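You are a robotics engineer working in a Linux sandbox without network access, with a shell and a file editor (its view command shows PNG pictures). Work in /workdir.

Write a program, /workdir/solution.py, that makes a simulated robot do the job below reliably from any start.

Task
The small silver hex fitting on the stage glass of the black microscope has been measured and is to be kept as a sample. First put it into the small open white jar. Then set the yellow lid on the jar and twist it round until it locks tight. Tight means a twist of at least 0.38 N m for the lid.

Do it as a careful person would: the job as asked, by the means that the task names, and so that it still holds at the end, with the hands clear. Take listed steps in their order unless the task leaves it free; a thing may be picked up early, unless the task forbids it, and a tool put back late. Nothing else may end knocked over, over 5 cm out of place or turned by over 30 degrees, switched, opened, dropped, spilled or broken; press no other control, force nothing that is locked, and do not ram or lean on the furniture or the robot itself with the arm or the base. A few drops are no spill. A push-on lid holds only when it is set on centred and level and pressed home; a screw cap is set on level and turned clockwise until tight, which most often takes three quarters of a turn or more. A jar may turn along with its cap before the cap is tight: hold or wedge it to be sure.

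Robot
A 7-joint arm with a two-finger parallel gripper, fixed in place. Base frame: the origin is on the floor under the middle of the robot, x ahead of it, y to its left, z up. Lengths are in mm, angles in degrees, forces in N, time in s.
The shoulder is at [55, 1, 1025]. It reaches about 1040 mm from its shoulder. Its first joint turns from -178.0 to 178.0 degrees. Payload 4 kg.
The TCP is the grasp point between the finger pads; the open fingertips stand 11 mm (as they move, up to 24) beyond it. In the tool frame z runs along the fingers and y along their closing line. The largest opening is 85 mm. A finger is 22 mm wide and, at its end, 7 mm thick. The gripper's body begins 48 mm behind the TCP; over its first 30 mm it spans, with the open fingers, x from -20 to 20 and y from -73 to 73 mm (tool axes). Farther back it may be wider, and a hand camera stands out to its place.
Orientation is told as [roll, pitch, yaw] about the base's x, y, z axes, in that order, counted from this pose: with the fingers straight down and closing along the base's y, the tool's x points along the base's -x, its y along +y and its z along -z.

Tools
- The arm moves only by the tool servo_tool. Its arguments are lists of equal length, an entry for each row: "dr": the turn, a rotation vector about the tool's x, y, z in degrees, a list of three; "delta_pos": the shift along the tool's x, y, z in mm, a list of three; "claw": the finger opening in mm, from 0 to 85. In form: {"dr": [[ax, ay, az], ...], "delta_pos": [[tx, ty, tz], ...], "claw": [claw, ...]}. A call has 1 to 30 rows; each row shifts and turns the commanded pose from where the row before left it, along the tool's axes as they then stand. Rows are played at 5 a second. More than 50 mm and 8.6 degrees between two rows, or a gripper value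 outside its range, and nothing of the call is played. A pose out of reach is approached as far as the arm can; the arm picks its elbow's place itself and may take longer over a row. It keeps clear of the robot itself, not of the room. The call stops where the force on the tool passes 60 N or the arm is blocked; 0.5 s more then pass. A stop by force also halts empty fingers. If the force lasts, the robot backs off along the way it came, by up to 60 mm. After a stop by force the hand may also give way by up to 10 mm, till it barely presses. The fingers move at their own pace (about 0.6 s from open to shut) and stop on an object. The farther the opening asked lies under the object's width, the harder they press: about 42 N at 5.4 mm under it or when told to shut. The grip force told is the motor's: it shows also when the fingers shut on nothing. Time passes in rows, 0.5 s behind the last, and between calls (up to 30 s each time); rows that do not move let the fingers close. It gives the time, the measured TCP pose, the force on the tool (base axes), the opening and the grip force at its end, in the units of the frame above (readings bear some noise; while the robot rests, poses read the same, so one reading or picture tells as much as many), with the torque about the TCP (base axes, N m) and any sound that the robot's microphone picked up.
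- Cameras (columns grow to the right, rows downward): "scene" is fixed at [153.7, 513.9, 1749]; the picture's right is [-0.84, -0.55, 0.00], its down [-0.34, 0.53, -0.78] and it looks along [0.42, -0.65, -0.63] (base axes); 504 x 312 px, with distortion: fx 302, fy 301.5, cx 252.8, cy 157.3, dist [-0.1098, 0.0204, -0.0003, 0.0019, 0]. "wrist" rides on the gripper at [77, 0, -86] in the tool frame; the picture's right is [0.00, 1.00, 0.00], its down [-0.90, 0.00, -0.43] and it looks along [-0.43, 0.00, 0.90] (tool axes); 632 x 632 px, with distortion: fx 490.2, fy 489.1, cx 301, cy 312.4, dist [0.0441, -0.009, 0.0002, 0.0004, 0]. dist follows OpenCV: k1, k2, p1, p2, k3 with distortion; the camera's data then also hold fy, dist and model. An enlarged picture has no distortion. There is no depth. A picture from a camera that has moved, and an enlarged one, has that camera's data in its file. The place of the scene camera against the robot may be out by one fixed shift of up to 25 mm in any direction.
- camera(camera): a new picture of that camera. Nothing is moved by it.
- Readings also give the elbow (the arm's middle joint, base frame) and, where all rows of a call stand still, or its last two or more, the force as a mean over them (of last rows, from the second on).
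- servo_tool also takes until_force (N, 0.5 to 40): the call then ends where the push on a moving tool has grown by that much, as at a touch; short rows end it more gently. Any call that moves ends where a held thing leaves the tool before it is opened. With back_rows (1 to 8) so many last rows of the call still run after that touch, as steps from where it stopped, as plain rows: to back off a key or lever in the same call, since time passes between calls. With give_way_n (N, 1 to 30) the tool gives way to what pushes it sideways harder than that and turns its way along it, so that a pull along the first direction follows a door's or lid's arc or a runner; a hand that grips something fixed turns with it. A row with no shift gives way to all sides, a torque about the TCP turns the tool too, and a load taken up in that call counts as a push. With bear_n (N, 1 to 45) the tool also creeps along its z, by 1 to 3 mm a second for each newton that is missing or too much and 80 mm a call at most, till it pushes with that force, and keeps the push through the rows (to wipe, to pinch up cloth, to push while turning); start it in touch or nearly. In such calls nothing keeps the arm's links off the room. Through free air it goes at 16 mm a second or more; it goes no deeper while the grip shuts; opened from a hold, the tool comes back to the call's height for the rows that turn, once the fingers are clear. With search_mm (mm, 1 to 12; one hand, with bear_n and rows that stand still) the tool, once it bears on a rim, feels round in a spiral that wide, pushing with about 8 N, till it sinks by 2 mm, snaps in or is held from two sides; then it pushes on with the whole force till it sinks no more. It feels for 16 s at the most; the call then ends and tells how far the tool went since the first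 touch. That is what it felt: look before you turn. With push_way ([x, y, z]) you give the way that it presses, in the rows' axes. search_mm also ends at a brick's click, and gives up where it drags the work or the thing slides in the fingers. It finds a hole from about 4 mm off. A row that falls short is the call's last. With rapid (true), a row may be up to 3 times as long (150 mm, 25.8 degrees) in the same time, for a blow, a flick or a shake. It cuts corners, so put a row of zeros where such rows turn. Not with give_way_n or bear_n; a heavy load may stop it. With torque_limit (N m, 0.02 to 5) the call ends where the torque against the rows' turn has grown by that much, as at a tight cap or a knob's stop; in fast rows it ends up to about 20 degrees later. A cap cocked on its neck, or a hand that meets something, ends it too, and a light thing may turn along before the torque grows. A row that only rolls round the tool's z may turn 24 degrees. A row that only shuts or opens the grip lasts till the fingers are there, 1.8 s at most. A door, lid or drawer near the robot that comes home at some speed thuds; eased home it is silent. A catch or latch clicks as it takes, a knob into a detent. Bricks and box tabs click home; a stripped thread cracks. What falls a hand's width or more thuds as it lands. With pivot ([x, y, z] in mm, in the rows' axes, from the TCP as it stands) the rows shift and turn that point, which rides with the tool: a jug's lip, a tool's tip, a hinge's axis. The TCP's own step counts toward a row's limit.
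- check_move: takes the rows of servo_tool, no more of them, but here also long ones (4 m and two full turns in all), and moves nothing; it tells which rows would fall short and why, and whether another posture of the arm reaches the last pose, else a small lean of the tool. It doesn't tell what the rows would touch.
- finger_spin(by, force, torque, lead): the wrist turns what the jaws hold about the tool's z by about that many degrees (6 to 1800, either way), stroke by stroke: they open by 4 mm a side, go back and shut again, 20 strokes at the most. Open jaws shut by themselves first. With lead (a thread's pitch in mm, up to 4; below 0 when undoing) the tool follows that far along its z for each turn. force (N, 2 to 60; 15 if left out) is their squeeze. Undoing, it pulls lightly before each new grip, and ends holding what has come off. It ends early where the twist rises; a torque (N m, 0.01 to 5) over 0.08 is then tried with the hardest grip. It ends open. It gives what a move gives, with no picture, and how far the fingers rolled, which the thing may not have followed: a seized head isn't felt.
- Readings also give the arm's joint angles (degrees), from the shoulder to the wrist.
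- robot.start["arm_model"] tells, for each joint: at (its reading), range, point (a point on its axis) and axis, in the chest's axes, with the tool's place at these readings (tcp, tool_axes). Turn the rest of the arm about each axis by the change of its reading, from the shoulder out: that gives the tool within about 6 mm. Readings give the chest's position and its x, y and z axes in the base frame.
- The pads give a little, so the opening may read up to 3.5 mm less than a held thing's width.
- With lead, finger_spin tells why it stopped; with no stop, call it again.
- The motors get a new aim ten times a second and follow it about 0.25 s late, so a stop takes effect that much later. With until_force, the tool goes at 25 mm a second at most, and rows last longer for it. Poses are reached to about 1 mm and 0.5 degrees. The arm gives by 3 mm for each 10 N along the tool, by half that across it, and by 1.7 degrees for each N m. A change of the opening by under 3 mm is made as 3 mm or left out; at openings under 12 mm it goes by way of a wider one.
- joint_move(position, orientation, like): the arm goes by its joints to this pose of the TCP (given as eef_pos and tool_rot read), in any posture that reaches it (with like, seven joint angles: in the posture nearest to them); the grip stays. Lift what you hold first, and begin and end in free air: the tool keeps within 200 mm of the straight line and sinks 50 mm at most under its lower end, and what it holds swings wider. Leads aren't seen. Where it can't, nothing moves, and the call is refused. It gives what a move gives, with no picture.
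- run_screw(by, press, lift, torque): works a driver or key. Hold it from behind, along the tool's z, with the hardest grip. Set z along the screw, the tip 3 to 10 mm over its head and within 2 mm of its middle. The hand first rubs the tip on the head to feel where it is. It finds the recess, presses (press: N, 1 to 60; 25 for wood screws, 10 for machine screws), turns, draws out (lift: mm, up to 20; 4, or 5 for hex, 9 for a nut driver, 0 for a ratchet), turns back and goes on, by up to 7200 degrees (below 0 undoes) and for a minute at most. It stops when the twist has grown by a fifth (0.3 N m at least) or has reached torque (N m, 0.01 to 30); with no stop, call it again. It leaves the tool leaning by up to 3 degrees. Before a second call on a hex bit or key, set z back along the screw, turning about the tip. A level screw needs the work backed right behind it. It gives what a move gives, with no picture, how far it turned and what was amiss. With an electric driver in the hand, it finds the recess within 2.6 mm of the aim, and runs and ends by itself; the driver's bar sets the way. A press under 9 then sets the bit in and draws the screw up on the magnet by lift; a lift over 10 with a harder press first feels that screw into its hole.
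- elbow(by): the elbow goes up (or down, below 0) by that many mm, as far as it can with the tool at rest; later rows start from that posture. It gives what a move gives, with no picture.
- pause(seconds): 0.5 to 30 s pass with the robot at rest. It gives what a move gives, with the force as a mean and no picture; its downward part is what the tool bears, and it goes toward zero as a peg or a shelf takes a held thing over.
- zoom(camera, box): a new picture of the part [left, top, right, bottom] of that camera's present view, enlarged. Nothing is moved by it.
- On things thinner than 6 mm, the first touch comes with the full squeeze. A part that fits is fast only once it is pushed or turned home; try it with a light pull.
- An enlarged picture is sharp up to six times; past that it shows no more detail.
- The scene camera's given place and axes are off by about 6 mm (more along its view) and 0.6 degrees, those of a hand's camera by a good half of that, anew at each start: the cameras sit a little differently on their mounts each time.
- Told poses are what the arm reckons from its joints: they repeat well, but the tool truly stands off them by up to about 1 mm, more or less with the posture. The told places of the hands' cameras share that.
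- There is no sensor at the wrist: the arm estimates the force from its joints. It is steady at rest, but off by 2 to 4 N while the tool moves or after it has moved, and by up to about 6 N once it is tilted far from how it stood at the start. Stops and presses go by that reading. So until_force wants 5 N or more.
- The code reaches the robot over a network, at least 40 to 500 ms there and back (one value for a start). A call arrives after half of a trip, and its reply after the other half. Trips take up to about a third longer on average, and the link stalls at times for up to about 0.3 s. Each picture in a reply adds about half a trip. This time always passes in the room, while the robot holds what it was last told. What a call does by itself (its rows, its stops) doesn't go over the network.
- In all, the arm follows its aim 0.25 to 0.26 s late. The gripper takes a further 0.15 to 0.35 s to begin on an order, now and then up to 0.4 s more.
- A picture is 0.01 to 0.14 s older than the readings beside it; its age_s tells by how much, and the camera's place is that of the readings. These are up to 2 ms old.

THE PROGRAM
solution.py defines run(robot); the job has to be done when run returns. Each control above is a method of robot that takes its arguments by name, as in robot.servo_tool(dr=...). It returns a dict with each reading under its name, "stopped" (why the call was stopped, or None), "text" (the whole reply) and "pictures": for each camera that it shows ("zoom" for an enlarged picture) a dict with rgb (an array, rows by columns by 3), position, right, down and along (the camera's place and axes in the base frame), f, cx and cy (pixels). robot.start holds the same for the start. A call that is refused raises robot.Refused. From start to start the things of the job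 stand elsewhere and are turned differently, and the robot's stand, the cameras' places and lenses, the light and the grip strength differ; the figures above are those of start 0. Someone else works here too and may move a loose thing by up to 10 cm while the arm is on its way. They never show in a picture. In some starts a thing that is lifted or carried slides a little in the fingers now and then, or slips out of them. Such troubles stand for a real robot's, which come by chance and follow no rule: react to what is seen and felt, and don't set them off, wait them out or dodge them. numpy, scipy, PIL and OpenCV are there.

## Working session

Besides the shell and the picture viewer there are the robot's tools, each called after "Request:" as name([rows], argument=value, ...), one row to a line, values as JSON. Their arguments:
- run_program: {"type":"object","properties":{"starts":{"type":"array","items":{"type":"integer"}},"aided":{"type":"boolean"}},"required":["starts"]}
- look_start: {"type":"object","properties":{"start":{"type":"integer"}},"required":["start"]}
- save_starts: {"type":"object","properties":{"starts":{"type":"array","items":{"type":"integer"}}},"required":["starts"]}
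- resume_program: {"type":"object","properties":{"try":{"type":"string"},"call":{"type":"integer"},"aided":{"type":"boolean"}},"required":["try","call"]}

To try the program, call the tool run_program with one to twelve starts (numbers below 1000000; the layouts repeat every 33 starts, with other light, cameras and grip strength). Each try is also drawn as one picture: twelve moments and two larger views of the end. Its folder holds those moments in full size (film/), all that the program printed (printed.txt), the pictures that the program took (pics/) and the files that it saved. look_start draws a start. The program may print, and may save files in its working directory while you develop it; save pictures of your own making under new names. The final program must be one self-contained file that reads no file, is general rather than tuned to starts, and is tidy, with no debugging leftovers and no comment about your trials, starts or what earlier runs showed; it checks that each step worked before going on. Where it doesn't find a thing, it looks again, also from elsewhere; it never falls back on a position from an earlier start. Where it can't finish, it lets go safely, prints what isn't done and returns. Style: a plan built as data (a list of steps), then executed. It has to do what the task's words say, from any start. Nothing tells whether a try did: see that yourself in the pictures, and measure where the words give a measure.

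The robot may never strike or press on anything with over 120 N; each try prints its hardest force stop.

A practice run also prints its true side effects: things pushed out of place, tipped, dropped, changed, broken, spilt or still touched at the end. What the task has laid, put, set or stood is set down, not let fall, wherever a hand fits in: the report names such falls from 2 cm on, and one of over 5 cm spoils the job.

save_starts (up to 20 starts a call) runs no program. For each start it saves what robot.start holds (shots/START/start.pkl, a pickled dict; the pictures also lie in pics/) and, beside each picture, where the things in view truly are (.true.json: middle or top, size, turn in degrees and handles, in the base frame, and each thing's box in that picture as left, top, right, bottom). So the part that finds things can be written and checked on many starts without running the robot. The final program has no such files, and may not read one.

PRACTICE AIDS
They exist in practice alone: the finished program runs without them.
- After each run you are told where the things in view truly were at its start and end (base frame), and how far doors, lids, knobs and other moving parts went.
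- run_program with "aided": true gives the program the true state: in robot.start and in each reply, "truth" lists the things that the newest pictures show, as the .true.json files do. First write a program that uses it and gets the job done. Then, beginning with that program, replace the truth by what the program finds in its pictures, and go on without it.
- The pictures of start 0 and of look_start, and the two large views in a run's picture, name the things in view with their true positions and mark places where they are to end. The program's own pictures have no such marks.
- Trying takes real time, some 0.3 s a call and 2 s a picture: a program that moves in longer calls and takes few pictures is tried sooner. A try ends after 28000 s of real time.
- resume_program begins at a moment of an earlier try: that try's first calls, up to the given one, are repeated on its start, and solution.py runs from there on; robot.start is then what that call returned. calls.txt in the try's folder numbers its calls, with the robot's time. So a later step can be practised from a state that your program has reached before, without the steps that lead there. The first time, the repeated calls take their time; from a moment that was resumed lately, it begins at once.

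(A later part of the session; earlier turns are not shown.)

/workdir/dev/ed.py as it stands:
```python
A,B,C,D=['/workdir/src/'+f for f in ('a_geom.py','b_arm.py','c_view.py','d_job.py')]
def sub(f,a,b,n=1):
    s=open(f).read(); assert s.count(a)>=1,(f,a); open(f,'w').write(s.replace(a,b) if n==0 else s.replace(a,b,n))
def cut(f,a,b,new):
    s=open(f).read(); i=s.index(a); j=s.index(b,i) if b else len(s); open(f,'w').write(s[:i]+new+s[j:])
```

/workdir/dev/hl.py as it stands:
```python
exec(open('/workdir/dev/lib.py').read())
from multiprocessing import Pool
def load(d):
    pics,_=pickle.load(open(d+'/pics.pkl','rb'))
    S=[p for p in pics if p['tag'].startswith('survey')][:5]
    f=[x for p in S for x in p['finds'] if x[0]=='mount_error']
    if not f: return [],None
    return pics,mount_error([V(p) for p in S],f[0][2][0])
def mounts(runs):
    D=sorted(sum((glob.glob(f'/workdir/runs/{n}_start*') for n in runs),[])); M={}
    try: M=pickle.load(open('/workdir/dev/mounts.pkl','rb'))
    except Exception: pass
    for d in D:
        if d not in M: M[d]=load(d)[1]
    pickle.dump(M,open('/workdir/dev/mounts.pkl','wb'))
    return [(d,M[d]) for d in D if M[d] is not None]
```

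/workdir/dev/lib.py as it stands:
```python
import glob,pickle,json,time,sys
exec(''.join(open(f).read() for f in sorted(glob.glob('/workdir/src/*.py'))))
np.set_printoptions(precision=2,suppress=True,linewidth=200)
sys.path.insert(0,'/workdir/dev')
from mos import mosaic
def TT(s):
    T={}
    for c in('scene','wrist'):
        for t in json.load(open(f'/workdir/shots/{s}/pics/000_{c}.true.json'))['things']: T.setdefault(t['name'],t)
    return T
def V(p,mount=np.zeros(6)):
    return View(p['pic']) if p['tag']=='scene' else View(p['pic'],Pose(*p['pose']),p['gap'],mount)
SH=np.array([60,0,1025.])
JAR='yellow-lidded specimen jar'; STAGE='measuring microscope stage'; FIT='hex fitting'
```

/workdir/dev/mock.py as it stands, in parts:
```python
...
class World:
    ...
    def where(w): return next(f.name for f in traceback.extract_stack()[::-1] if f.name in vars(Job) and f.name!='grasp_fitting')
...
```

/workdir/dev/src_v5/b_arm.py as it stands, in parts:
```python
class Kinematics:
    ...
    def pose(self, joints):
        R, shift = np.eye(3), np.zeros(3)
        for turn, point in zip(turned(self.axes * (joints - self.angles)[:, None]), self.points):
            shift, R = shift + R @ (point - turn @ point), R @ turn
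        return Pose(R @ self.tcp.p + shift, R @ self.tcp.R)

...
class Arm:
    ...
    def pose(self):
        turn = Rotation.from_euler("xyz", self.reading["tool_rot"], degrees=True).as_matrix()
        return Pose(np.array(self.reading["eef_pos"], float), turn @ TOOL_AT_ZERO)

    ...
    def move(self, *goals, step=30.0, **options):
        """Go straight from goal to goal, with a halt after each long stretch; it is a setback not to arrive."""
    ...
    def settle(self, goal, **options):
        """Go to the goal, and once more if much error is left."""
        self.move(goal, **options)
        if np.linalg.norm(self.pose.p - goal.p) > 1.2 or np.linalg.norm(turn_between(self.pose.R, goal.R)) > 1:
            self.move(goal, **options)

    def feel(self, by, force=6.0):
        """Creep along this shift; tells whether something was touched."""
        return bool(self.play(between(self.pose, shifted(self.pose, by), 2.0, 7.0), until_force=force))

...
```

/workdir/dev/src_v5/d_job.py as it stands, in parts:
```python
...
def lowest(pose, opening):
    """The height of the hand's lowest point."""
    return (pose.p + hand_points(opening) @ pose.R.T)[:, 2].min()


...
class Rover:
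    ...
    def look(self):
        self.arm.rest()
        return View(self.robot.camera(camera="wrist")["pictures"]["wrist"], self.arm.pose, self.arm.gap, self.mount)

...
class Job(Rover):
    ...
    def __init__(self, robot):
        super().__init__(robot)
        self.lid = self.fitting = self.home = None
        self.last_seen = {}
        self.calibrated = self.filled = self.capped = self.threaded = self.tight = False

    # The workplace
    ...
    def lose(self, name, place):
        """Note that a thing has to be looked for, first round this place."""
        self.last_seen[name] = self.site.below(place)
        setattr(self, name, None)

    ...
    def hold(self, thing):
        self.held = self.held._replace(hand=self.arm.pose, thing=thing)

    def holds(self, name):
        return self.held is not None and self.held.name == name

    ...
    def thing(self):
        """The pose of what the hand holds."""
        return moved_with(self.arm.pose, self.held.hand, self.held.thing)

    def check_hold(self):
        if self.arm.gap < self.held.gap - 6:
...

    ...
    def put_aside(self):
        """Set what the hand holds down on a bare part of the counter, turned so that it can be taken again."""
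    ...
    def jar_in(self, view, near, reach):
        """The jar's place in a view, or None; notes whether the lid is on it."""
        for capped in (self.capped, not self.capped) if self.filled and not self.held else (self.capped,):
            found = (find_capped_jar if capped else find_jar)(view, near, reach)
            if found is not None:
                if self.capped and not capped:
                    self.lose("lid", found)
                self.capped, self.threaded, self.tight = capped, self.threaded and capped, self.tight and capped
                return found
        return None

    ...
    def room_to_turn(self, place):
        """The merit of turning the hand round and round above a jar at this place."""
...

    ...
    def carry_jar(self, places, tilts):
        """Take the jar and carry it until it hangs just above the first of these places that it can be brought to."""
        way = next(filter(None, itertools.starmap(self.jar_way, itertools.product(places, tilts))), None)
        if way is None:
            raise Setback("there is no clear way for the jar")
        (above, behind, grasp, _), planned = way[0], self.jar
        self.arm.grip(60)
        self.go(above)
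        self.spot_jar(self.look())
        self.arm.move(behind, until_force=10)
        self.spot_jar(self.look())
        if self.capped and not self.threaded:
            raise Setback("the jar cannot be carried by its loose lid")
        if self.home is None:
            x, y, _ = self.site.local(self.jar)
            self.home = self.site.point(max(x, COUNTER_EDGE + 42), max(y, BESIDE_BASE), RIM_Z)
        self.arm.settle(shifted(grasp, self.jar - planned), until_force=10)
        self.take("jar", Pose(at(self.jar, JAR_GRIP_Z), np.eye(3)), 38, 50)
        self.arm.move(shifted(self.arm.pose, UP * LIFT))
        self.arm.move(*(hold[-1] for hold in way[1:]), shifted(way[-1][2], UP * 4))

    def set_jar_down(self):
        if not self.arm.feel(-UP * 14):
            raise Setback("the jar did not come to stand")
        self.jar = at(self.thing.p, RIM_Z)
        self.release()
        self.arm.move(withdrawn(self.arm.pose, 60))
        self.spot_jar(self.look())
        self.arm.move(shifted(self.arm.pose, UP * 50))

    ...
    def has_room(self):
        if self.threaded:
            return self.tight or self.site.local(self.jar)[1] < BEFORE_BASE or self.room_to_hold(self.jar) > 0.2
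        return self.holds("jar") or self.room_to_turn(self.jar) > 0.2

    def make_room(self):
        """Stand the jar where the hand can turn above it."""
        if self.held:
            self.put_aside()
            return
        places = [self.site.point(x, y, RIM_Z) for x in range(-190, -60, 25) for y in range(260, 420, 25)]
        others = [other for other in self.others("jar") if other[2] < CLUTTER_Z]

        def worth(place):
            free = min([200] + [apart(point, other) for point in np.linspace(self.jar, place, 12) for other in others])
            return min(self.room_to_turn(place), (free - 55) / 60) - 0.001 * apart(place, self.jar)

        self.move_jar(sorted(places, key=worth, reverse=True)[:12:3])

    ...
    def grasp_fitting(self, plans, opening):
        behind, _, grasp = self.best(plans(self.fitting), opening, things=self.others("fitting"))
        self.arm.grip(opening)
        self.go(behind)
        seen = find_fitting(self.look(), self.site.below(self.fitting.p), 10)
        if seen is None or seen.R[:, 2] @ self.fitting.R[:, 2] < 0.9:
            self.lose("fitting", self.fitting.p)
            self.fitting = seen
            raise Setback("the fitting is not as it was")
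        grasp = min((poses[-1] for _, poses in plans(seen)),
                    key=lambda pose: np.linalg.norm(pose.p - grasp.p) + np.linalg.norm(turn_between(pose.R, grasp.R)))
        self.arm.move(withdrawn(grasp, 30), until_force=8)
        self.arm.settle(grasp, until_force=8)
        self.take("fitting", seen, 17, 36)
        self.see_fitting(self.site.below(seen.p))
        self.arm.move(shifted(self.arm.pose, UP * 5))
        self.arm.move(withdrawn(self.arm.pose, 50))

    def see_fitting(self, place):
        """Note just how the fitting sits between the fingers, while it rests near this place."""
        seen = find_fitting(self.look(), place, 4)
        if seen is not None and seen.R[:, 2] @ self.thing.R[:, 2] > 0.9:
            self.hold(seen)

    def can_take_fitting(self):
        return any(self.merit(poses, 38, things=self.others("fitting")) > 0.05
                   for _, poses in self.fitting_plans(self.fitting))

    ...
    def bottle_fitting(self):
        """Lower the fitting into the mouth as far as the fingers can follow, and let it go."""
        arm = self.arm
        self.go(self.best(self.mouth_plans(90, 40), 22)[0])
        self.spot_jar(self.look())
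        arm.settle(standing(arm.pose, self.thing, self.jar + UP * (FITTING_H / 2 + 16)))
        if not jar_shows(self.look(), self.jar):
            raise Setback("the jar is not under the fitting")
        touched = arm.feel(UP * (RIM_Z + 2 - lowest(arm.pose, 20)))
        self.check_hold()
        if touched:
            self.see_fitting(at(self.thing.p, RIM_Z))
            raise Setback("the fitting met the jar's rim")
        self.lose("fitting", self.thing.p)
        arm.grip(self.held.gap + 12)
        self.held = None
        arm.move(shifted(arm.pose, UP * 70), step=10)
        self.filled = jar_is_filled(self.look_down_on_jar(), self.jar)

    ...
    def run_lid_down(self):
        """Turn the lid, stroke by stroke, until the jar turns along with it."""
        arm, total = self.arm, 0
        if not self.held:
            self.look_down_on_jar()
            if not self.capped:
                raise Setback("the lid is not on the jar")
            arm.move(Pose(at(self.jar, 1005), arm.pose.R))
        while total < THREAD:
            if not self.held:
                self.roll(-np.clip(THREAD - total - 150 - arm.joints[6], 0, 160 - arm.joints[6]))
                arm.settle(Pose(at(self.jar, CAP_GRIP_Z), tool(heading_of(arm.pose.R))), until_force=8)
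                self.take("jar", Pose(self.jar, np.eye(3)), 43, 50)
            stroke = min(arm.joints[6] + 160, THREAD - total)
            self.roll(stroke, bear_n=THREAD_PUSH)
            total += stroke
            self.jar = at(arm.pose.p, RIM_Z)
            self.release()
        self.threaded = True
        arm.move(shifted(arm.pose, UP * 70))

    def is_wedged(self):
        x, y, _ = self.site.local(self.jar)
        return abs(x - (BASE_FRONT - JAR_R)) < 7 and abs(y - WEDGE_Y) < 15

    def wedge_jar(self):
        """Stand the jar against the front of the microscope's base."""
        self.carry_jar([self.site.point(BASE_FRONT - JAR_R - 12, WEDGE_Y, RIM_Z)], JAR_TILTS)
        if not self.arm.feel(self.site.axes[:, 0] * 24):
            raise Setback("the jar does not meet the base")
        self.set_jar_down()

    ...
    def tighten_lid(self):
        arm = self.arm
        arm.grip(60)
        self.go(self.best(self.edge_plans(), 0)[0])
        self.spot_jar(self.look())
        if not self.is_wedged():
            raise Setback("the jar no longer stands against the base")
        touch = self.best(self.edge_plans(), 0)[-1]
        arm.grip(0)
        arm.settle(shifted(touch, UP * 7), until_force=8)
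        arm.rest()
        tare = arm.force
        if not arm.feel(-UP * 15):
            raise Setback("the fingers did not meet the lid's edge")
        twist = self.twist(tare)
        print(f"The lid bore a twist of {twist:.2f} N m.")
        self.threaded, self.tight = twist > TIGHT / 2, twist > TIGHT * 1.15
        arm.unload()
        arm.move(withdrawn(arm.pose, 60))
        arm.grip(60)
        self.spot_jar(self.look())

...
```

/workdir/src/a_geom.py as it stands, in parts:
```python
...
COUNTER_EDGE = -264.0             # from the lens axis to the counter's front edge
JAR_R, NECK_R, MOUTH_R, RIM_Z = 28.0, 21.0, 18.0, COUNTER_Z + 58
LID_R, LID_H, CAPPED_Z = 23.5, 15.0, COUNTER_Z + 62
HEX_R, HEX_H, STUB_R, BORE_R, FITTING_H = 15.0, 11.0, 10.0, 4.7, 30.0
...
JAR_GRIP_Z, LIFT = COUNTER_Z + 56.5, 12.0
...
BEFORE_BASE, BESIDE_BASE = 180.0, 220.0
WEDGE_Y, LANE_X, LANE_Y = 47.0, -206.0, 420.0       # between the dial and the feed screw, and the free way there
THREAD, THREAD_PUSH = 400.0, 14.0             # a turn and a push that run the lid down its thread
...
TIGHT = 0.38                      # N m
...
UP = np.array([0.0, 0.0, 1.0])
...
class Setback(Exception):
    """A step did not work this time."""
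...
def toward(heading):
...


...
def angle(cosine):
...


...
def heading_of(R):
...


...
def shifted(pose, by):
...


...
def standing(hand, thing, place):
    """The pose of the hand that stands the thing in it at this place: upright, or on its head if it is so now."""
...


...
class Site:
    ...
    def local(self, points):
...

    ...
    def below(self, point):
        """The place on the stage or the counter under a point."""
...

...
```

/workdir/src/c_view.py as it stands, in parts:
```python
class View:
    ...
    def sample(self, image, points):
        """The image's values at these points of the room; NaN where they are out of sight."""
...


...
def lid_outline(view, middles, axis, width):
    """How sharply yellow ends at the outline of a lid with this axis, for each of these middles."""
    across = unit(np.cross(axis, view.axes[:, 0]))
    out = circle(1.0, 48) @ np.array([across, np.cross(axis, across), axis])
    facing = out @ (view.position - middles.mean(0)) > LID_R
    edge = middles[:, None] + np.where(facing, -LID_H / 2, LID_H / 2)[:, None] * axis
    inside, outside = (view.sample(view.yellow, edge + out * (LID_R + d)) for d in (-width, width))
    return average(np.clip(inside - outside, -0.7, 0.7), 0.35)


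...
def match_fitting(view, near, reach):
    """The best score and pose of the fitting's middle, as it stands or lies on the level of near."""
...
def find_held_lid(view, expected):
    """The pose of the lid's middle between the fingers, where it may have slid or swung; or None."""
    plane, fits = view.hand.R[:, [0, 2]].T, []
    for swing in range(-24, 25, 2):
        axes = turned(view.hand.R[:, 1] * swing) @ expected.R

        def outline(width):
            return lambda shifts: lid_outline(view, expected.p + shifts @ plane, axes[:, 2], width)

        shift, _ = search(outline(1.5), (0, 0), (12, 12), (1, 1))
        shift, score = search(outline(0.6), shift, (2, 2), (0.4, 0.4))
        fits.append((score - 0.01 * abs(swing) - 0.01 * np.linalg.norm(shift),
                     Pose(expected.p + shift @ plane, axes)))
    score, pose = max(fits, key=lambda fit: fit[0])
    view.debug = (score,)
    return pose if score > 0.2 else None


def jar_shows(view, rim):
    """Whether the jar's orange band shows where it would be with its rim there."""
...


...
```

```bash
cd /workdir && python - <<'E'
exec(open('dev/ed.py').read())
sub(C,'''    facing = out @ (view.position - middles.mean(0)) > LID_R
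    edge = middles[:, None] + np.where(facing, -LID_H / 2, LID_H / 2)[:, None] * axis
    inside, outside = (view.sample(view.yellow, edge + out * (LID_R + d)) for d in (-width, width))
''','''    facing = out @ (view.position - middles.mean(0)) > LID_R
    bottom, top = LID_R * out - LID_H / 2 * axis, (LID_R - 1) * out + LID_H / 2 * axis
    edge = middles[:, None] + np.where(facing[:, None], bottom, top)
    inside, outside = (view.sample(view.yellow, edge + out * d) for d in (-width, width))
''')
sub(C,"score - 0.01 * abs(swing) - 0.01 * np.linalg.norm(shift),","score - 0.01 * abs(swing) - 0.01 * np.linalg.norm(shift),")
E
cat > dev/hf.py <<'E'
exec(open('/workdir/dev/hl.py').read())
def one(a):
    d,m=a; pics,_=pickle.load(open(d+'/pics.pkl','rb')); out=[]
    for i,p in enumerate(pics):
        T={t['name']:t for t in p['truth'] or []}
        if FIT not in T or not 17<p['gap']<23: continue
        c=np.array(T[FIT]['centre']); v=V(p,m); h=v.hand; ah=toward(heading_of(h.R))
        if T[FIT]['tilt']>20 or np.linalg.norm(c-h.p)>50: continue
        s,q=match_fitting(v,c-UP*15+(1.5,-1,0),4)
        out.append(f"{d[-10:]} {i} {p['tag'][:12]} rel {(c-h.p)@ah:.1f},{c[2]-h.p[2]:.1f} t{T[FIT]['tilt']} err {(q.p-c)@ah:.1f},{(q.p-c)@np.cross(UP,ah):.1f} t{angle(q.R[2,2]):.0f} {s:.2f}")
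    return out
with Pool(2) as P: print('\n'.join(sum(P.map(one,mounts(['066','067','068'])),[])))
E
python dev/hf.py
```

```text
066_start1 25 take_fitting rel 16.6,-21.1 t0 err -0.4,-0.2 t0 0.54
066_start1 26 take_fitting rel 16.5,-20.6 t0 err -0.5,2.3 t0 0.46
066_start1 27 bottle_fitti rel 15.6,-20.8 t0 err -0.8,0.1 t0 0.51
066_start1 28 bottle_fitti rel 15.3,-21.8 t0 err 0.1,-1.0 t0 0.49
66_start12 24 take_fitting rel 14.8,-21.2 t0 err 1.2,0.1 t0 0.45
66_start12 25 take_fitting rel 15.3,-21.6 t0 err 0.2,-0.3 t0 0.45
066_start2 14 take_fitting rel 20.2,-21.8 t0 err -1.6,-0.5 t0 0.47
066_start2 19 take_fitting rel 19.0,-21.2 t0 err -2.1,-0.7 t0 0.53
066_start2 20 take_fitting rel 18.3,-21.4 t0 err -0.9,-0.4 t0 0.49
066_start2 21 bottle_fitti rel 18.9,-22.0 t0 err -1.2,-1.9 t0 0.50
066_start2 22 bottle_fitti rel 18.5,-22.3 t0 err -0.3,-1.0 t0 0.49
066_start2 23 bottle_fitti rel 17.5,-22.4 t3 err 0.3,-1.7 t180 0.43
066_start2 24 bottle_fitti rel 16.0,-23.0 t8 err 1.5,-1.0 t180 0.39
066_start2 25 bottle_fitti rel 18.2,-21.9 t3 err -0.9,-1.4 t0 0.52
066_start2 26 bottle_fitti rel 16.5,-23.4 t7 err 0.8,-2.1 t180 0.49
066_start2 27 bottle_fitti rel 16.8,-27.7 t7 err 0.5,-0.3 t180 0.43
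066_start2 28 bottle_fitti rel 19.6,-25.8 t2 err -1.1,-2.0 t0 0.50
066_start3 10 take_fitting rel 15.7,-20.5 t0 err 0.4,-1.4 t0 0.38
066_start3 11 take_fitting rel 15.3,-20.2 t0 err 0.5,-0.3 t0 0.50
066_start3 12 bottle_fitti rel 15.9,-20.9 t0 err -0.1,-0.3 t180 0.49
066_start3 13 bottle_fitti rel 15.7,-21.4 t0 err 0.7,-0.1 t180 0.51
066_start3 14 bottle_fitti rel 11.7,-23.5 t10 err 2.3,-0.5 t180 0.42
066_start3 15 bottle_fitti rel 12.2,-23.0 t10 err 1.7,-0.5 t180 0.40
066_start3 16 bottle_fitti rel 11.5,-23.4 t11 err 2.6,0.9 t180 0.40
066_start3 17 bottle_fitti rel 12.0,-23.4 t11 err 1.7,-0.5 t180 0.41
066_start3 18 bottle_fitti rel 11.8,-22.7 t11 err 2.0,-0.0 t180 0.44
066_start3 19 bottle_fitti rel 11.3,-23.2 t11 err 2.8,-0.2 t180 0.40
067_start0 9 see_fitting< rel 11.9,-20.9 t0 err 0.7,0.6 t0 0.44
067_start4 32 see_fitting< rel 13.2,-21.0 t0 err -0.1,-1.4 t0 0.49
067_start4 38 see_fitting< rel 14.0,-20.4 t0 err -0.6,-1.3 t0 0.44
067_start4 44 see_fitting< rel 13.1,-20.0 t1 err -1.3,0.3 t180 0.40
067_start4 57 see_fitting< rel 13.2,-20.9 t0 err -0.6,-0.5 t0 0.47
067_start4 63 see_fitting< rel 14.5,-20.0 t1 err 0.1,-1.0 t180 0.52
067_start4 64 bottle_fitti rel 15.0,-20.7 t0 err -0.3,-0.8 t0 0.51
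067_start4 65 bottle_fitti rel 14.6,-20.3 t0 err -0.5,-0.6 t0 0.49
067_start7 15 see_fitting< rel 13.4,-18.4 t0 err -0.5,2.1 t0 0.45
067_start7 27 see_fitting< rel 12.2,-21.2 t0 err 0.4,0.5 t180 0.42
067_start7 33 see_fitting< rel 11.2,-22.7 t0 err 0.6,1.3 t180 0.41
067_start7 34 bottle_fitti rel 9.8,-22.4 t0 err 0.9,-0.0 t180 0.43
067_start7 35 bottle_fitti rel 9.5,-22.3 t0 err 0.9,0.5 t0 0.45
068_start0 12 see_fitting< rel 11.3,-20.5 t0 err 1.0,1.1 t0 0.46
068_start0 13 bottle_fitti rel 11.6,-20.2 t0 err 1.3,-0.2 t0 0.47
068_start0 14 bottle_fitti rel 11.7,-20.5 t0 err 1.4,-1.3 t180 0.46
068_start1 14 see_fitting< rel 13.1,-20.4 t0 err 0.2,0.4 t0 0.48
068_start1 15 bottle_fitti rel 11.5,-20.9 t0 err -0.3,-0.3 t180 0.52
068_start1 16 bottle_fitti rel 11.9,-20.5 t0 err 0.8,0.6 t0 0.45
068_start2 17 see_fitting< rel 14.5,-20.8 t0 err -1.5,0.5 t0 0.45
068_start2 18 bottle_fitti rel 14.1,-21.7 t0 err -0.6,-1.8 t180 0.40
068_start2 19 bottle_fitti rel 14.4,-22.0 t1 err -2.4,-1.3 t0 0.46
068_start3 9 see_fitting< rel 13.2,-19.3 t0 err 2.3,-1.9 t0 0.38
068_start3 10 bottle_fitti rel 13.6,-19.9 t0 err 0.4,-1.3 t0 0.44
068_start3 11 bottle_fitti rel 13.3,-19.3 t0 err 0.4,-0.9 t180 0.42
068_start4 12 see_fitting< rel 12.8,-21.3 t0 err -0.4,-1.5 t0 0.47
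068_start4 13 bottle_fitti rel 11.5,-21.9 t1 err -0.8,-1.4 t0 0.44
068_start4 14 bottle_fitti rel 11.0,-21.8 t1 err 0.1,0.3 t180 0.39
068_start4 15 see_fitting< rel 11.8,-21.1 t1 err -1.2,0.5 t180 0.42
068_start4 16 bottle_fitti rel 10.2,-24.9 t3 err -0.4,-0.1 t180 0.46
068_start4 17 bottle_fitti rel 10.2,-28.5 t2 err -0.9,-0.2 t180 0.47
068_start5 15 see_fitting< rel 11.3,-20.4 t0 err 0.4,-1.0 t0 0.52
068_start5 16 bottle_fitti rel 11.6,-19.4 t1 err -0.5,1.0 t180 0.47
068_start5 17 bottle_fitti rel 11.3,-20.7 t0 err -0.7,-0.3 t180 0.47
```

```bash
cd /workdir && python - <<'E'
exec(open('dev/ed.py').read())
# carry ends lifted
sub(D,"        self.arm.move(*(hold[-1] for hold in way[1:]), shifted(way[-1][2], UP * 4))\n","        self.arm.move(*(hold[-1] for hold in way[1:]))\n")
sub(D,'''    def set_jar_down(self):
        if not self.arm.feel(-UP * 14):
            raise Setback("the jar did not come to stand")
''','''    def lower_jar(self):
        touched = self.arm.feel(-UP * (LIFT + 10))
        self.check_hold()
        if not touched:
            raise Setback("the jar did not come to stand")

    def set_jar_down(self):
        self.lower_jar()
''')
sub(D,'''        if not self.arm.feel(self.site.axes[:, 0] * 24):''','''        self.lower_jar()
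        self.arm.move(shifted(self.arm.pose, UP * 4))
        if not self.arm.feel(self.site.axes[:, 0] * 24):''')
sub(D,"until it hangs just above the first","until it hangs above the first")
# fitting
sub(D,'''        self.see_fitting(self.site.below(seen.p))
''','')
cut(D,"    def see_fitting","    def can_take_fitting","")
cut(D,"        arm.settle(standing(arm.pose, self.thing, self.jar + UP * (FITTING_H / 2 + 16)))","        self.lose(\"fitting\", self.thing.p)\n        arm.grip",'''        for beyond in (1, 4, -2):
            aim = self.jar + toward(heading_of(arm.pose.R)) * beyond + UP * (FITTING_H / 2 + 16)
            arm.settle(standing(arm.pose, self.thing, aim))
            if not jar_shows(self.look(), self.jar):
                raise Setback("the jar is not under the fitting")
            met_rim = arm.feel(UP * (RIM_Z + 2 - lowest(arm.pose, 20)))
            self.check_hold()
            if not met_rim:
                break
        else:
            arm.move(shifted(arm.pose, UP * 30))
            self.put_aside()
            raise Setback("the fitting does not go through the jar's mouth")
''')
sub(D,'''        return self.holds("jar") or self.room_to_turn(self.jar) > 0.2
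''','''        back_from_edge = self.filled or self.site.local(self.jar)[0] > COUNTER_EDGE + 55
        return self.holds("jar") or back_from_edge and self.room_to_turn(self.jar) > 0.2
''')
sub(D,"Stand the jar where the hand can turn above it.","Stand the jar where the hand can turn above it, well back from the counter's edge.")
# twisting twice
sub(D,"        if not arm.feel(-UP * 15):\n            raise Setback(\"the fingers did not meet","        if not arm.feel(-UP * 19):\n            raise Setback(\"the fingers did not meet")
sub(D,"        self.threaded, self.tight = twist > TIGHT / 2, twist > TIGHT * 1.15\n","        self.threaded = twist > TIGHT / 2\n        self.firm_twists = (self.firm_twists + (twist > TIGHT * 1.1)) * self.threaded\n")
sub(D,"        self.calibrated = self.filled = self.capped = self.threaded = self.tight = False\n",'''        self.calibrated = self.filled = self.capped = self.threaded = False
        self.firm_twists = 0

    @property
    def tight(self):
        return self.threaded and self.firm_twists >= 2
''')
sub(D,'''                self.capped, self.threaded, self.tight = capped, self.threaded and capped, self.tight and capped
''','''                self.capped, self.threaded = capped, self.threaded and capped
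''')
sub(D,"        self.threaded = True\n","        self.threaded, self.firm_twists = True, 0\n")
sub(D,"self.firm_twists = (self.firm_twists + (twist > TIGHT * 1.1)) * self.threaded","self.firm_twists += twist > TIGHT * 1.1")
sub(D,"abs(y - WEDGE_Y) < 15","-20 < y - WEDGE_Y < 12")
sub(A,"WEDGE_Y, LANE_X, LANE_Y = 47.0,","WEDGE_Y, LANE_X, LANE_Y = 52.0,")
E
grep -n "self.tight" src/d_job.py; python dev/mock.py "range(33)" "[0]"
```

```text
408:            return self.tight or self.site.local(self.jar)[1] < BEFORE_BASE or self.room_to_hold(self.jar) > 0.2
22/0 ok n143 13s off10 hand(5, 'carry_jar') link(40, 'survey_counter') ['locate_fitting']  
1 bad of 33
```

```bash
cd /workdir && ls && wc -l src/*.py && cat dev/mk.sh && cat src/a_geom.py
```

```text
dev
pics
runs
shots
solution.py
src
start0
tab.py
  270 src/a_geom.py
  140 src/b_arm.py
  361 src/c_view.py
  726 src/d_job.py
 1497 total
cd /workdir; cat src/*.py "$@" > solution.py; python -m pyflakes solution.py 2>/dev/null; python -c "import ast;ast.parse(open('solution.py').read())"
"""Put the hex fitting from the microscope's stage glass into the jar and screw the yellow lid on tight.

Lengths are in mm, angles in degrees and forces in N. Everything is found with the cameras. One hand cannot
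hold the jar and turn the lid, so for the last twist the jar is wedged between the counter and the front of
the microscope's base, and afterwards it is put back where it stood.
"""
import contextlib
import functools
import itertools
from collections import Counter, namedtuple

import cv2
import numpy as np
from scipy.ndimage import map_coordinates
from scipy.optimize import least_squares
from scipy.sparse.csgraph import dijkstra
from scipy.spatial.transform import Rotation

# The workplace and the things, heights above the floor.
COUNTER_Z = 914.0
CLUTTER_Z = COUNTER_Z + 65        # nothing loose on the counter is taller
GLASS_Z, GLASS_HALF = 1140.0, 75.0
BASE_FRONT = -140.0               # from the lens axis to the front of the microscope's base
COUNTER_EDGE = -264.0             # from the lens axis to the counter's front edge
JAR_R, NECK_R, MOUTH_R, RIM_Z = 28.0, 21.0, 18.0, COUNTER_Z + 58
LID_R, LID_H, CAPPED_Z = 23.5, 15.0, COUNTER_Z + 62
HEX_R, HEX_H, STUB_R, BORE_R, FITTING_H = 15.0, 11.0, 10.0, 4.7, 30.0
RESTS = {0: FITTING_H / 2, 99: 12.2, 180: FITTING_H / 2}      # how the fitting can rest: tilt, height of its middle
COUNTER_SPOTS = [(-110, 400), (-110, 620), (-140, 260), (90, 420), (-140, 820)]     # in the microscope's frame
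LANDING_SPOTS = [(-110, 300), (-200, 80), (-110, 480), (60, 290), (-200, -130)]     # likewise

# The robot.
MAST, MAST_R = (-50.0, 185.0), 36.0           # the post behind the arm
ARM_R = 80.0
CAMERA, CAMERA_AIM = np.array([77.0, 0.0, -86.0]), np.array([-0.43, 0.0, 0.90])
FINGERTIP = 23.6                  # beyond the TCP when the fingers are shut
GIVE = 0.4                        # about how far the arm gives, mm for each N

# How things are handled.
FITTING_GRIP = 13.0               # from the fitting's middle to where it is taken
CAP_GRIP_Z = COUNTER_Z + 69
JAR_GRIP_Z, LIFT = COUNTER_Z + 56.5, 12.0
JAR_TILTS = (30.0, 70.0, 50.0)    # of the hand that carries the jar; the flat ones reach under the stage
BEFORE_BASE, BESIDE_BASE = 180.0, 220.0
WEDGE_Y, LANE_X, LANE_Y = 52.0, -206.0, 420.0       # between the dial and the feed screw, and the free way there
THREAD, THREAD_PUSH = 400.0, 14.0             # a turn and a push that run the lid down its thread
EDGE_SIDE = 64.0                  # where the fingers bear on the lid's edge, from straight opposite the base
EDGE_SLOPE, EDGE_STROKE = 40.0, 14.0          # how their tips slope there, and how far they may drive the edge
EDGE_FORCE = np.array([-33.0, 13.0, 40.0])    # on the hand at the end of a twist, in the microscope's frame
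TIGHT = 0.38                      # N m
ATTEMPTS = 8

# The microscope and its surroundings in its own frame: x toward the wall, y to the left.
BOXES = np.array([
    (-118, 118, -210, 210, 1080, 1140),       # stage
    (-124, 124, -124, 124, 1005, 1080),       # cross slide
    (-140, 295, -178, 178, 914, 1008),        # base
    (-216, -118, -92, -34, 1032, 1092),       # feed screw
    (-168, -137, 96, 126, 963, 993),          # lamp dial
    (35, 155, -48, 48, 1310, 1900),           # head
    (148, 285, -75, 75, 1005, 1900),          # column
    (-150, 330, -900, -215, 914, 1200),       # readout
    (60, 330, -900, -150, 1200, 1900),        # monitor
    (300, 900, -2000, 2000, 0, 3000),         # wall
], float)
POSTS = [(42.0, 1260.0, 1293.0), (35.0, 1290.0, 1900.0)]     # ring light and lens: radius, bottom, top

UP = np.array([0.0, 0.0, 1.0])
TOOL_AT_ZERO = np.diag([-1.0, 1.0, -1.0])
Pose = namedtuple("Pose", "p R")
Hold = namedtuple("Hold", "name gap hand thing")


class Setback(Exception):
    """A step did not work this time."""


def unit(v):
    return np.asarray(v, float) / np.linalg.norm(v)


def wrap(degrees, period=360.0):
    return (degrees + period / 2) % period - period / 2


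def toward(heading):
    return np.array([np.cos(np.radians(heading)), np.sin(np.radians(heading)), 0.0])


def bearing(v):
    return float(np.degrees(np.arctan2(v[1], v[0])))


def angle(cosine):
    return float(np.degrees(np.arccos(np.clip(cosine, -1, 1))))


def at(p, z):
    return np.array([p[0], p[1], z], float)


def at_level(places, z):
    flat = places.reshape(-1, 2)
    return np.column_stack([flat, np.full(len(flat), z)])


def apart(p, q):
    return float(np.hypot(p[0] - q[0], p[1] - q[1]))


def turned(degrees):
    """The matrix of a rotation vector."""
    return Rotation.from_rotvec(degrees, degrees=True).as_matrix()


def turn_between(R0, R1):
    """The rotation vector from R0 to R1 in the axes of R0."""
    return Rotation.from_matrix(R0.T @ R1).as_rotvec(degrees=True)


def tool(heading, tilt=0.0):
    """Tool axes with the fingers raised by tilt toward the heading, closing level, the camera on top."""
    ahead, s, c = toward(heading), np.sin(np.radians(tilt)), np.cos(np.radians(tilt))
    x, z = ahead * c + UP * s, ahead * s - UP * c
    return np.column_stack([x, np.cross(z, x), z])


def heading_of(R):
    return bearing(np.cross(UP, R[:, 1]))


def tilt_of(R):
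    return angle(-R[2, 2])


def shifted(pose, by):
    return Pose(pose.p + by, pose.R)


def between(a, b, step, degrees):
    """Evenly spaced poses on the straight way from a (left out) to b."""
    turn = turn_between(a.R, b.R)
    n = int(max(1, np.ceil(np.linalg.norm(b.p - a.p) / step), np.ceil(np.linalg.norm(turn) / degrees)))
    return [Pose(a.p + (b.p - a.p) * k / n, a.R @ turned(turn * k / n)) for k in range(1, n + 1)]


def moved_with(hand, then, thing):
    """Where a thing is that lay so when the hand, which has held it since, was at the pose then."""
    turn = hand.R @ then.R.T
    return Pose(hand.p + turn @ (thing.p - then.p), turn @ thing.R)


def standing(hand, thing, place):
    """The pose of the hand that stands the thing in it at this place: upright, or on its head if it is so now."""
    turn = Rotation.align_vectors([UP if thing.R[2, 2] > -0.7 else -UP], [thing.R[:, 2]])[0].as_matrix()
    return Pose(place + turn @ (hand.p - thing.p), turn @ hand.R)


def spun(pose, place, degrees):
    """The pose, turned about the vertical through this place."""
    turn = turned(UP * degrees)
    return Pose(place + turn @ (pose.p - place), turn @ pose.R)


def grid(centre, spans, steps):
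    axes = [c + np.arange(-span, span + step / 2, step) for c, span, step in zip(centre, spans, steps)]
    return np.stack(np.meshgrid(*axes, indexing="ij"), -1)


def circle(radius, n=48):
    a = np.linspace(0, 2 * np.pi, n, endpoint=False)
    return radius * np.column_stack([np.cos(a), np.sin(a), np.zeros(n)])


def cheapest_chain(costs, passable):
    """The cheapest chain of passable links from the first node to the last, without the first; or None."""
    passable = functools.cache(passable)
    while True:
        _, before = dijkstra(costs, indices=0, return_predecessors=True)
        chain = [len(costs) - 1]
        while before[chain[0]] >= 0:
            chain.insert(0, before[chain[0]])
        if len(chain) == 1:
            return None
        links = list(zip(chain, chain[1:]))
        blocked = next((link for link in links[-1:] + links if not passable(*link)), None)
        if blocked is None:
            return chain[1:]
        costs[blocked] = np.inf


def cheapest_picks(costs, changes):
    """One column for each row of costs, so that these and the costs of changing column are least; or None."""
    totals = [costs[0]]
    for row in costs[1:]:
        totals.append((totals[-1][:, None] + changes).min(0) + row)
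    picks = [totals[-1].argmin()]
    for total in totals[-2::-1]:
        picks.insert(0, (total + changes[:, picks[0]]).argmin())
    return picks if np.isfinite(totals[-1].min()) else None


def box_edges(*spans):
    axes = [np.linspace(lo, hi, int(abs(hi - lo) / 12) + 2) for lo, hi in spans]
    return [p for p in itertools.product(*axes) if sum(v in span for v, span in zip(p, spans)) >= 2]


def finger_parts(opening):
    """Points on the edges of each finger's pad and links, in the tool frame."""
    half, tip = opening / 2, 24 - opening ** 2 / 560
    parts = [((-11, 11), (half, half + 9), (tip - 40, tip)),
             ((-14, 14), (half + 3, half + 26), (tip - 62, tip - 36)),
             ((-18, 18), (half / 2 + 12, half / 2 + 52), (-80, tip - 62))]
    return [np.array(box_edges(*part)) * (1, side, 1) for part in parts for side in (-1, 1)]


@functools.cache
def hand_points(opening):
    """Points on the outside of the hand, its camera and the wrist, in the tool frame; with no opening, no fingers."""
    camera = [(x, y, z) for x, z in ((77, -115), (88, -109), (99, -103), (93, -93), (87, -84), (66, -95))
              for y in (-14, 0, 14)]
    housings = box_edges((-55, -32), (-20, 20), (-122, -85)) + box_edges((35, 81), (-51, 51), (-167, -140))
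    wrist = [circle(38 if z > -250 else 48, 16) + z * UP for z in range(-350, -70, 25)]
    return np.vstack([camera, housings] + wrist + (finger_parts(opening) if opening else []))


class Site:
    """The microscope's frame and the room that it leaves."""

    def __init__(self, centre, yaw):
        self.origin, self.yaw, self.axes = at(centre, 0), yaw, turned(UP * yaw)

    def local(self, points):
        return (points - self.origin) @ self.axes

    def point(self, x, y, z):
        return self.origin + self.axes @ (x, y, z)

    def below(self, point):
        """The place on the stage or the counter under a point."""
        x, y, z = self.local(point)
        return at(point, GLASS_Z if abs(x) < BOXES[0, 1] and abs(y) < BOXES[0, 3] and z >= GLASS_Z else COUNTER_Z)

    def distance(self, points):
        """How far each point is from the microscope and the mast."""
        p = self.local(points)
        out = np.maximum(BOXES[:, 0::2] - p[..., None, :], p[..., None, :] - BOXES[:, 1::2])
        gaps = [np.linalg.norm(np.maximum(out, 0), axis=-1).min(-1),
                np.linalg.norm(points[..., :2] - MAST, axis=-1) - MAST_R]
        r, z = np.hypot(p[..., 0], p[..., 1]), p[..., 2]
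        gaps += [np.hypot(np.maximum(r - radius, 0), z - np.clip(z, lo, hi)) for radius, lo, hi in POSTS]
        return np.min(gaps, axis=0)

    def open_places(self, near, reach, eye):
        """Places round near, on the stage or the counter as that is, where a small thing shows from this eye."""
        places = at_level(grid(near[:2], (reach, reach), (4, 4)), near[2])
        x, y, _ = self.local(places).T
        places = places[(abs(x) < BOXES[0, 1] - 12) & (abs(y) < BOXES[0, 3] - 12) if near[2] >= GLASS_Z
                        else x > COUNTER_EDGE + 15]
        gaps = self.distance(np.linspace(places + UP * 15, eye, 16))
        return places[(gaps[0] > 12) & (gaps.min(0) > 4)]

    def clearance(self, poses, opening, floor=0.0, things=()):
        """A row each for the microscope, a floor and these loose things: its gap to the hand at each pose."""
        points = np.array([pose.p + hand_points(opening) @ pose.R.T for pose in poses])
        gaps = [self.distance(points), points[..., 2] - floor]
        for thing in things:
            beside = np.linalg.norm((points - thing)[..., :2], axis=-1) - JAR_R
            gaps.append(np.hypot(np.maximum(beside, 0), np.maximum(points[..., 2] - thing[2] - 6, 0)))
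        return np.min(gaps, axis=2)
```

```bash
cd /workdir && cat src/b_arm.py
```

```text
class Kinematics:
    """The arm's geometry, from the model that the robot tells."""

    def __init__(self, start):
        model, chest = start["arm_model"], np.array(start["chest position"])
        self.angles, self.limits = np.array(model["at"]), np.array(model["range"], float)
        self.points = np.array(model["point"]) + chest
        self.axes = np.array([unit(axis) for axis in model["axis"]])
        self.tcp = Pose(np.array(model["tcp"]) + chest, np.array(model["tool_axes"]).T)
        self.shoulder = at(self.points[0], self.points[1][2])
        self.upper_arm = float(np.linalg.norm(self.points[3] - self.points[1]))
        self.forearm = float(np.linalg.norm(self.points[5] - self.points[3]))
        self.hand_length = float((self.tcp.p - self.points[5]) @ self.tcp.R[:, 2])

    def pose(self, joints):
        R, shift = np.eye(3), np.zeros(3)
        for turn, point in zip(turned(self.axes * (joints - self.angles)[:, None]), self.points):
            shift, R = shift + R @ (point - turn @ point), R @ turn
        return Pose(R @ self.tcp.p + shift, R @ self.tcp.R)

    def wrist(self, pose):
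        return pose.p - self.hand_length * pose.R[:, 2] - self.shoulder

    def posture(self, pose):
        """The joint angles that reach the pose with the wrist bent forward and the elbow up, or aside from the mast."""
        wrist, upper, fore = self.wrist(pose), self.upper_arm, self.forearm
        reach, ahead = min(np.linalg.norm(wrist), upper + fore - 1), bearing(wrist)
        rise = angle((reach ** 2 + upper ** 2 - fore ** 2) / (2 * upper * reach))
        aside = turned(unit(wrist) * np.clip(1.5 * (ahead - 70), 0, 50))
        elbow = aside @ turned(toward(ahead - 90) * rise) @ unit(wrist) * upper
        swing = ahead + wrap(bearing(elbow) - ahead, 180)
        lean = np.degrees(np.arctan2(elbow @ toward(swing), elbow[2]))
        R = turned(UP * swing) @ turned((0, lean, 0))
        forearm = R.T @ unit(wrist - elbow)
        twist, bend = bearing(forearm), angle(forearm[2])
        hand = (R @ turned(UP * twist) @ turned((0, bend, 0))).T @ pose.R
        return np.array([swing, lean, -twist, bend, -bearing(hand[:, 2]), angle(hand[2, 2]), bearing(hand[2])])

    def links(self, joints):
        """Points along the upper arm and the forearm."""
        R = turned(UP * joints[0]) @ turned((0, joints[1], 0))
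        elbow = self.shoulder + self.upper_arm * R[:, 2]
        wrist = elbow + self.forearm * (R @ turned(-UP * joints[2]) @ turned((0, joints[3], 0)))[:, 2]
        return np.vstack([np.linspace(self.shoulder, elbow, 6), np.linspace(elbow, wrist, 9)])

    def ease(self, pose):
        """Up to 1 where the arm holds this pose freely; below 0 where it is stretched, folded or locked straight."""
        wrist, joints = self.wrist(pose), self.posture(pose)
        slack = self.upper_arm + self.forearm - np.linalg.norm(wrist)
        spare = np.minimum(joints - self.limits[:, 0], self.limits[:, 1] - joints).min()
        return min(1, (slack - 8) / 70, (np.hypot(*wrist[:2]) - 90) / 90, (joints[5] - 10) / 25, (spare - 3) / 12)


class Arm:
    """Moves of the tool to poses in the base frame."""

    def __init__(self, robot):
        self.robot, self.reading, self.claw = robot, robot.start, 85.0
        self.kinematics = Kinematics(robot.start)

    @property
    def pose(self):
        turn = Rotation.from_euler("xyz", self.reading["tool_rot"], degrees=True).as_matrix()
        return Pose(np.array(self.reading["eef_pos"], float), turn @ TOOL_AT_ZERO)

    @property
    def joints(self):
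        return np.array(self.reading["joint angles"], float)

    @property
    def force(self):
        return np.array(self.reading.get("mean force", self.reading["wrist_force"]), float)

    @property
    def torque(self):
        return np.array(self.reading["ft_torque"], float)

    @property
    def gap(self):
        return self.reading["finger_gap"]

    def rows(self, poses):
        pairs = list(zip([self.pose] + poses, poses))
        return {"dr": [turn_between(a.R, b.R).tolist() for a, b in pairs],
                "delta_pos": [(a.R.T @ (b.p - a.p)).tolist() for a, b in pairs],
                "claw": [float(self.claw)] * len(pairs)}

    def play(self, poses, **options):
        """Play one row for each pose; tells why the arm stopped early, or None."""
        rows = self.rows(poses)
        for first in range(0, len(poses), 30):
            self.reading = self.robot.servo_tool(**{k: v[first:first + 30] for k, v in rows.items()}, **options)
            if self.reading["stopped"]:
                return self.reading["stopped"]
        return None

    def move(self, *goals, step=30.0, **options):
        """Go straight from goal to goal, with a halt after each long stretch; it is a setback not to arrive."""
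        poses = []
        for a, b in zip((self.pose,) + goals, goals):
            poses += between(a, b, step, 7.0) + [b] * int(np.linalg.norm(b.p - a.p) > step)
        stopped = self.play(poses, **options)
        if not stopped and np.linalg.norm(self.pose.p - goals[-1].p) > 6:
            stopped = self.play(between(self.pose, goals[-1], step, 7.0), **options)
        if stopped or np.linalg.norm(self.pose.p - goals[-1].p) > 8:
            raise Setback(f"the arm did not get there ({stopped or 'out of reach'})")

    def settle(self, goal, **options):
        """Go to the goal, and once more if much error is left."""
        self.move(goal, **options)
        if np.linalg.norm(self.pose.p - goal.p) > 1.2 or np.linalg.norm(turn_between(self.pose.R, goal.R)) > 1:
            self.move(goal, **options)

    def feel(self, by, force=6.0):
        """Creep along this shift; tells whether something was touched."""
        return bool(self.play(between(self.pose, shifted(self.pose, by), 2.0, 7.0), until_force=force))

    def grip(self, opening):
        if opening != self.claw:
            self.claw = opening
            self.play([self.pose])

    def rest(self):
        self.play([self.pose] * 2)

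    def unload(self):
        """Give way to what the tool presses on, so that nothing springs when the fingers open."""
        for _ in range(3):
            if np.linalg.norm(self.force) > 6:
                self.play(between(self.pose, shifted(self.pose, self.force * GIVE), 4.0, 7.0))

    def swing(self, pose):
        """Go by the joints to the pose."""
        angles = Rotation.from_matrix(pose.R @ TOOL_AT_ZERO).as_euler("xyz", degrees=True)
        self.reading = self.robot.joint_move(position=pose.p.tolist(), orientation=angles.tolist(),
                                             like=self.kinematics.posture(pose).tolist())
        if self.reading["stopped"]:
            raise Setback(f"the arm did not get there ({self.reading['stopped']})")
```

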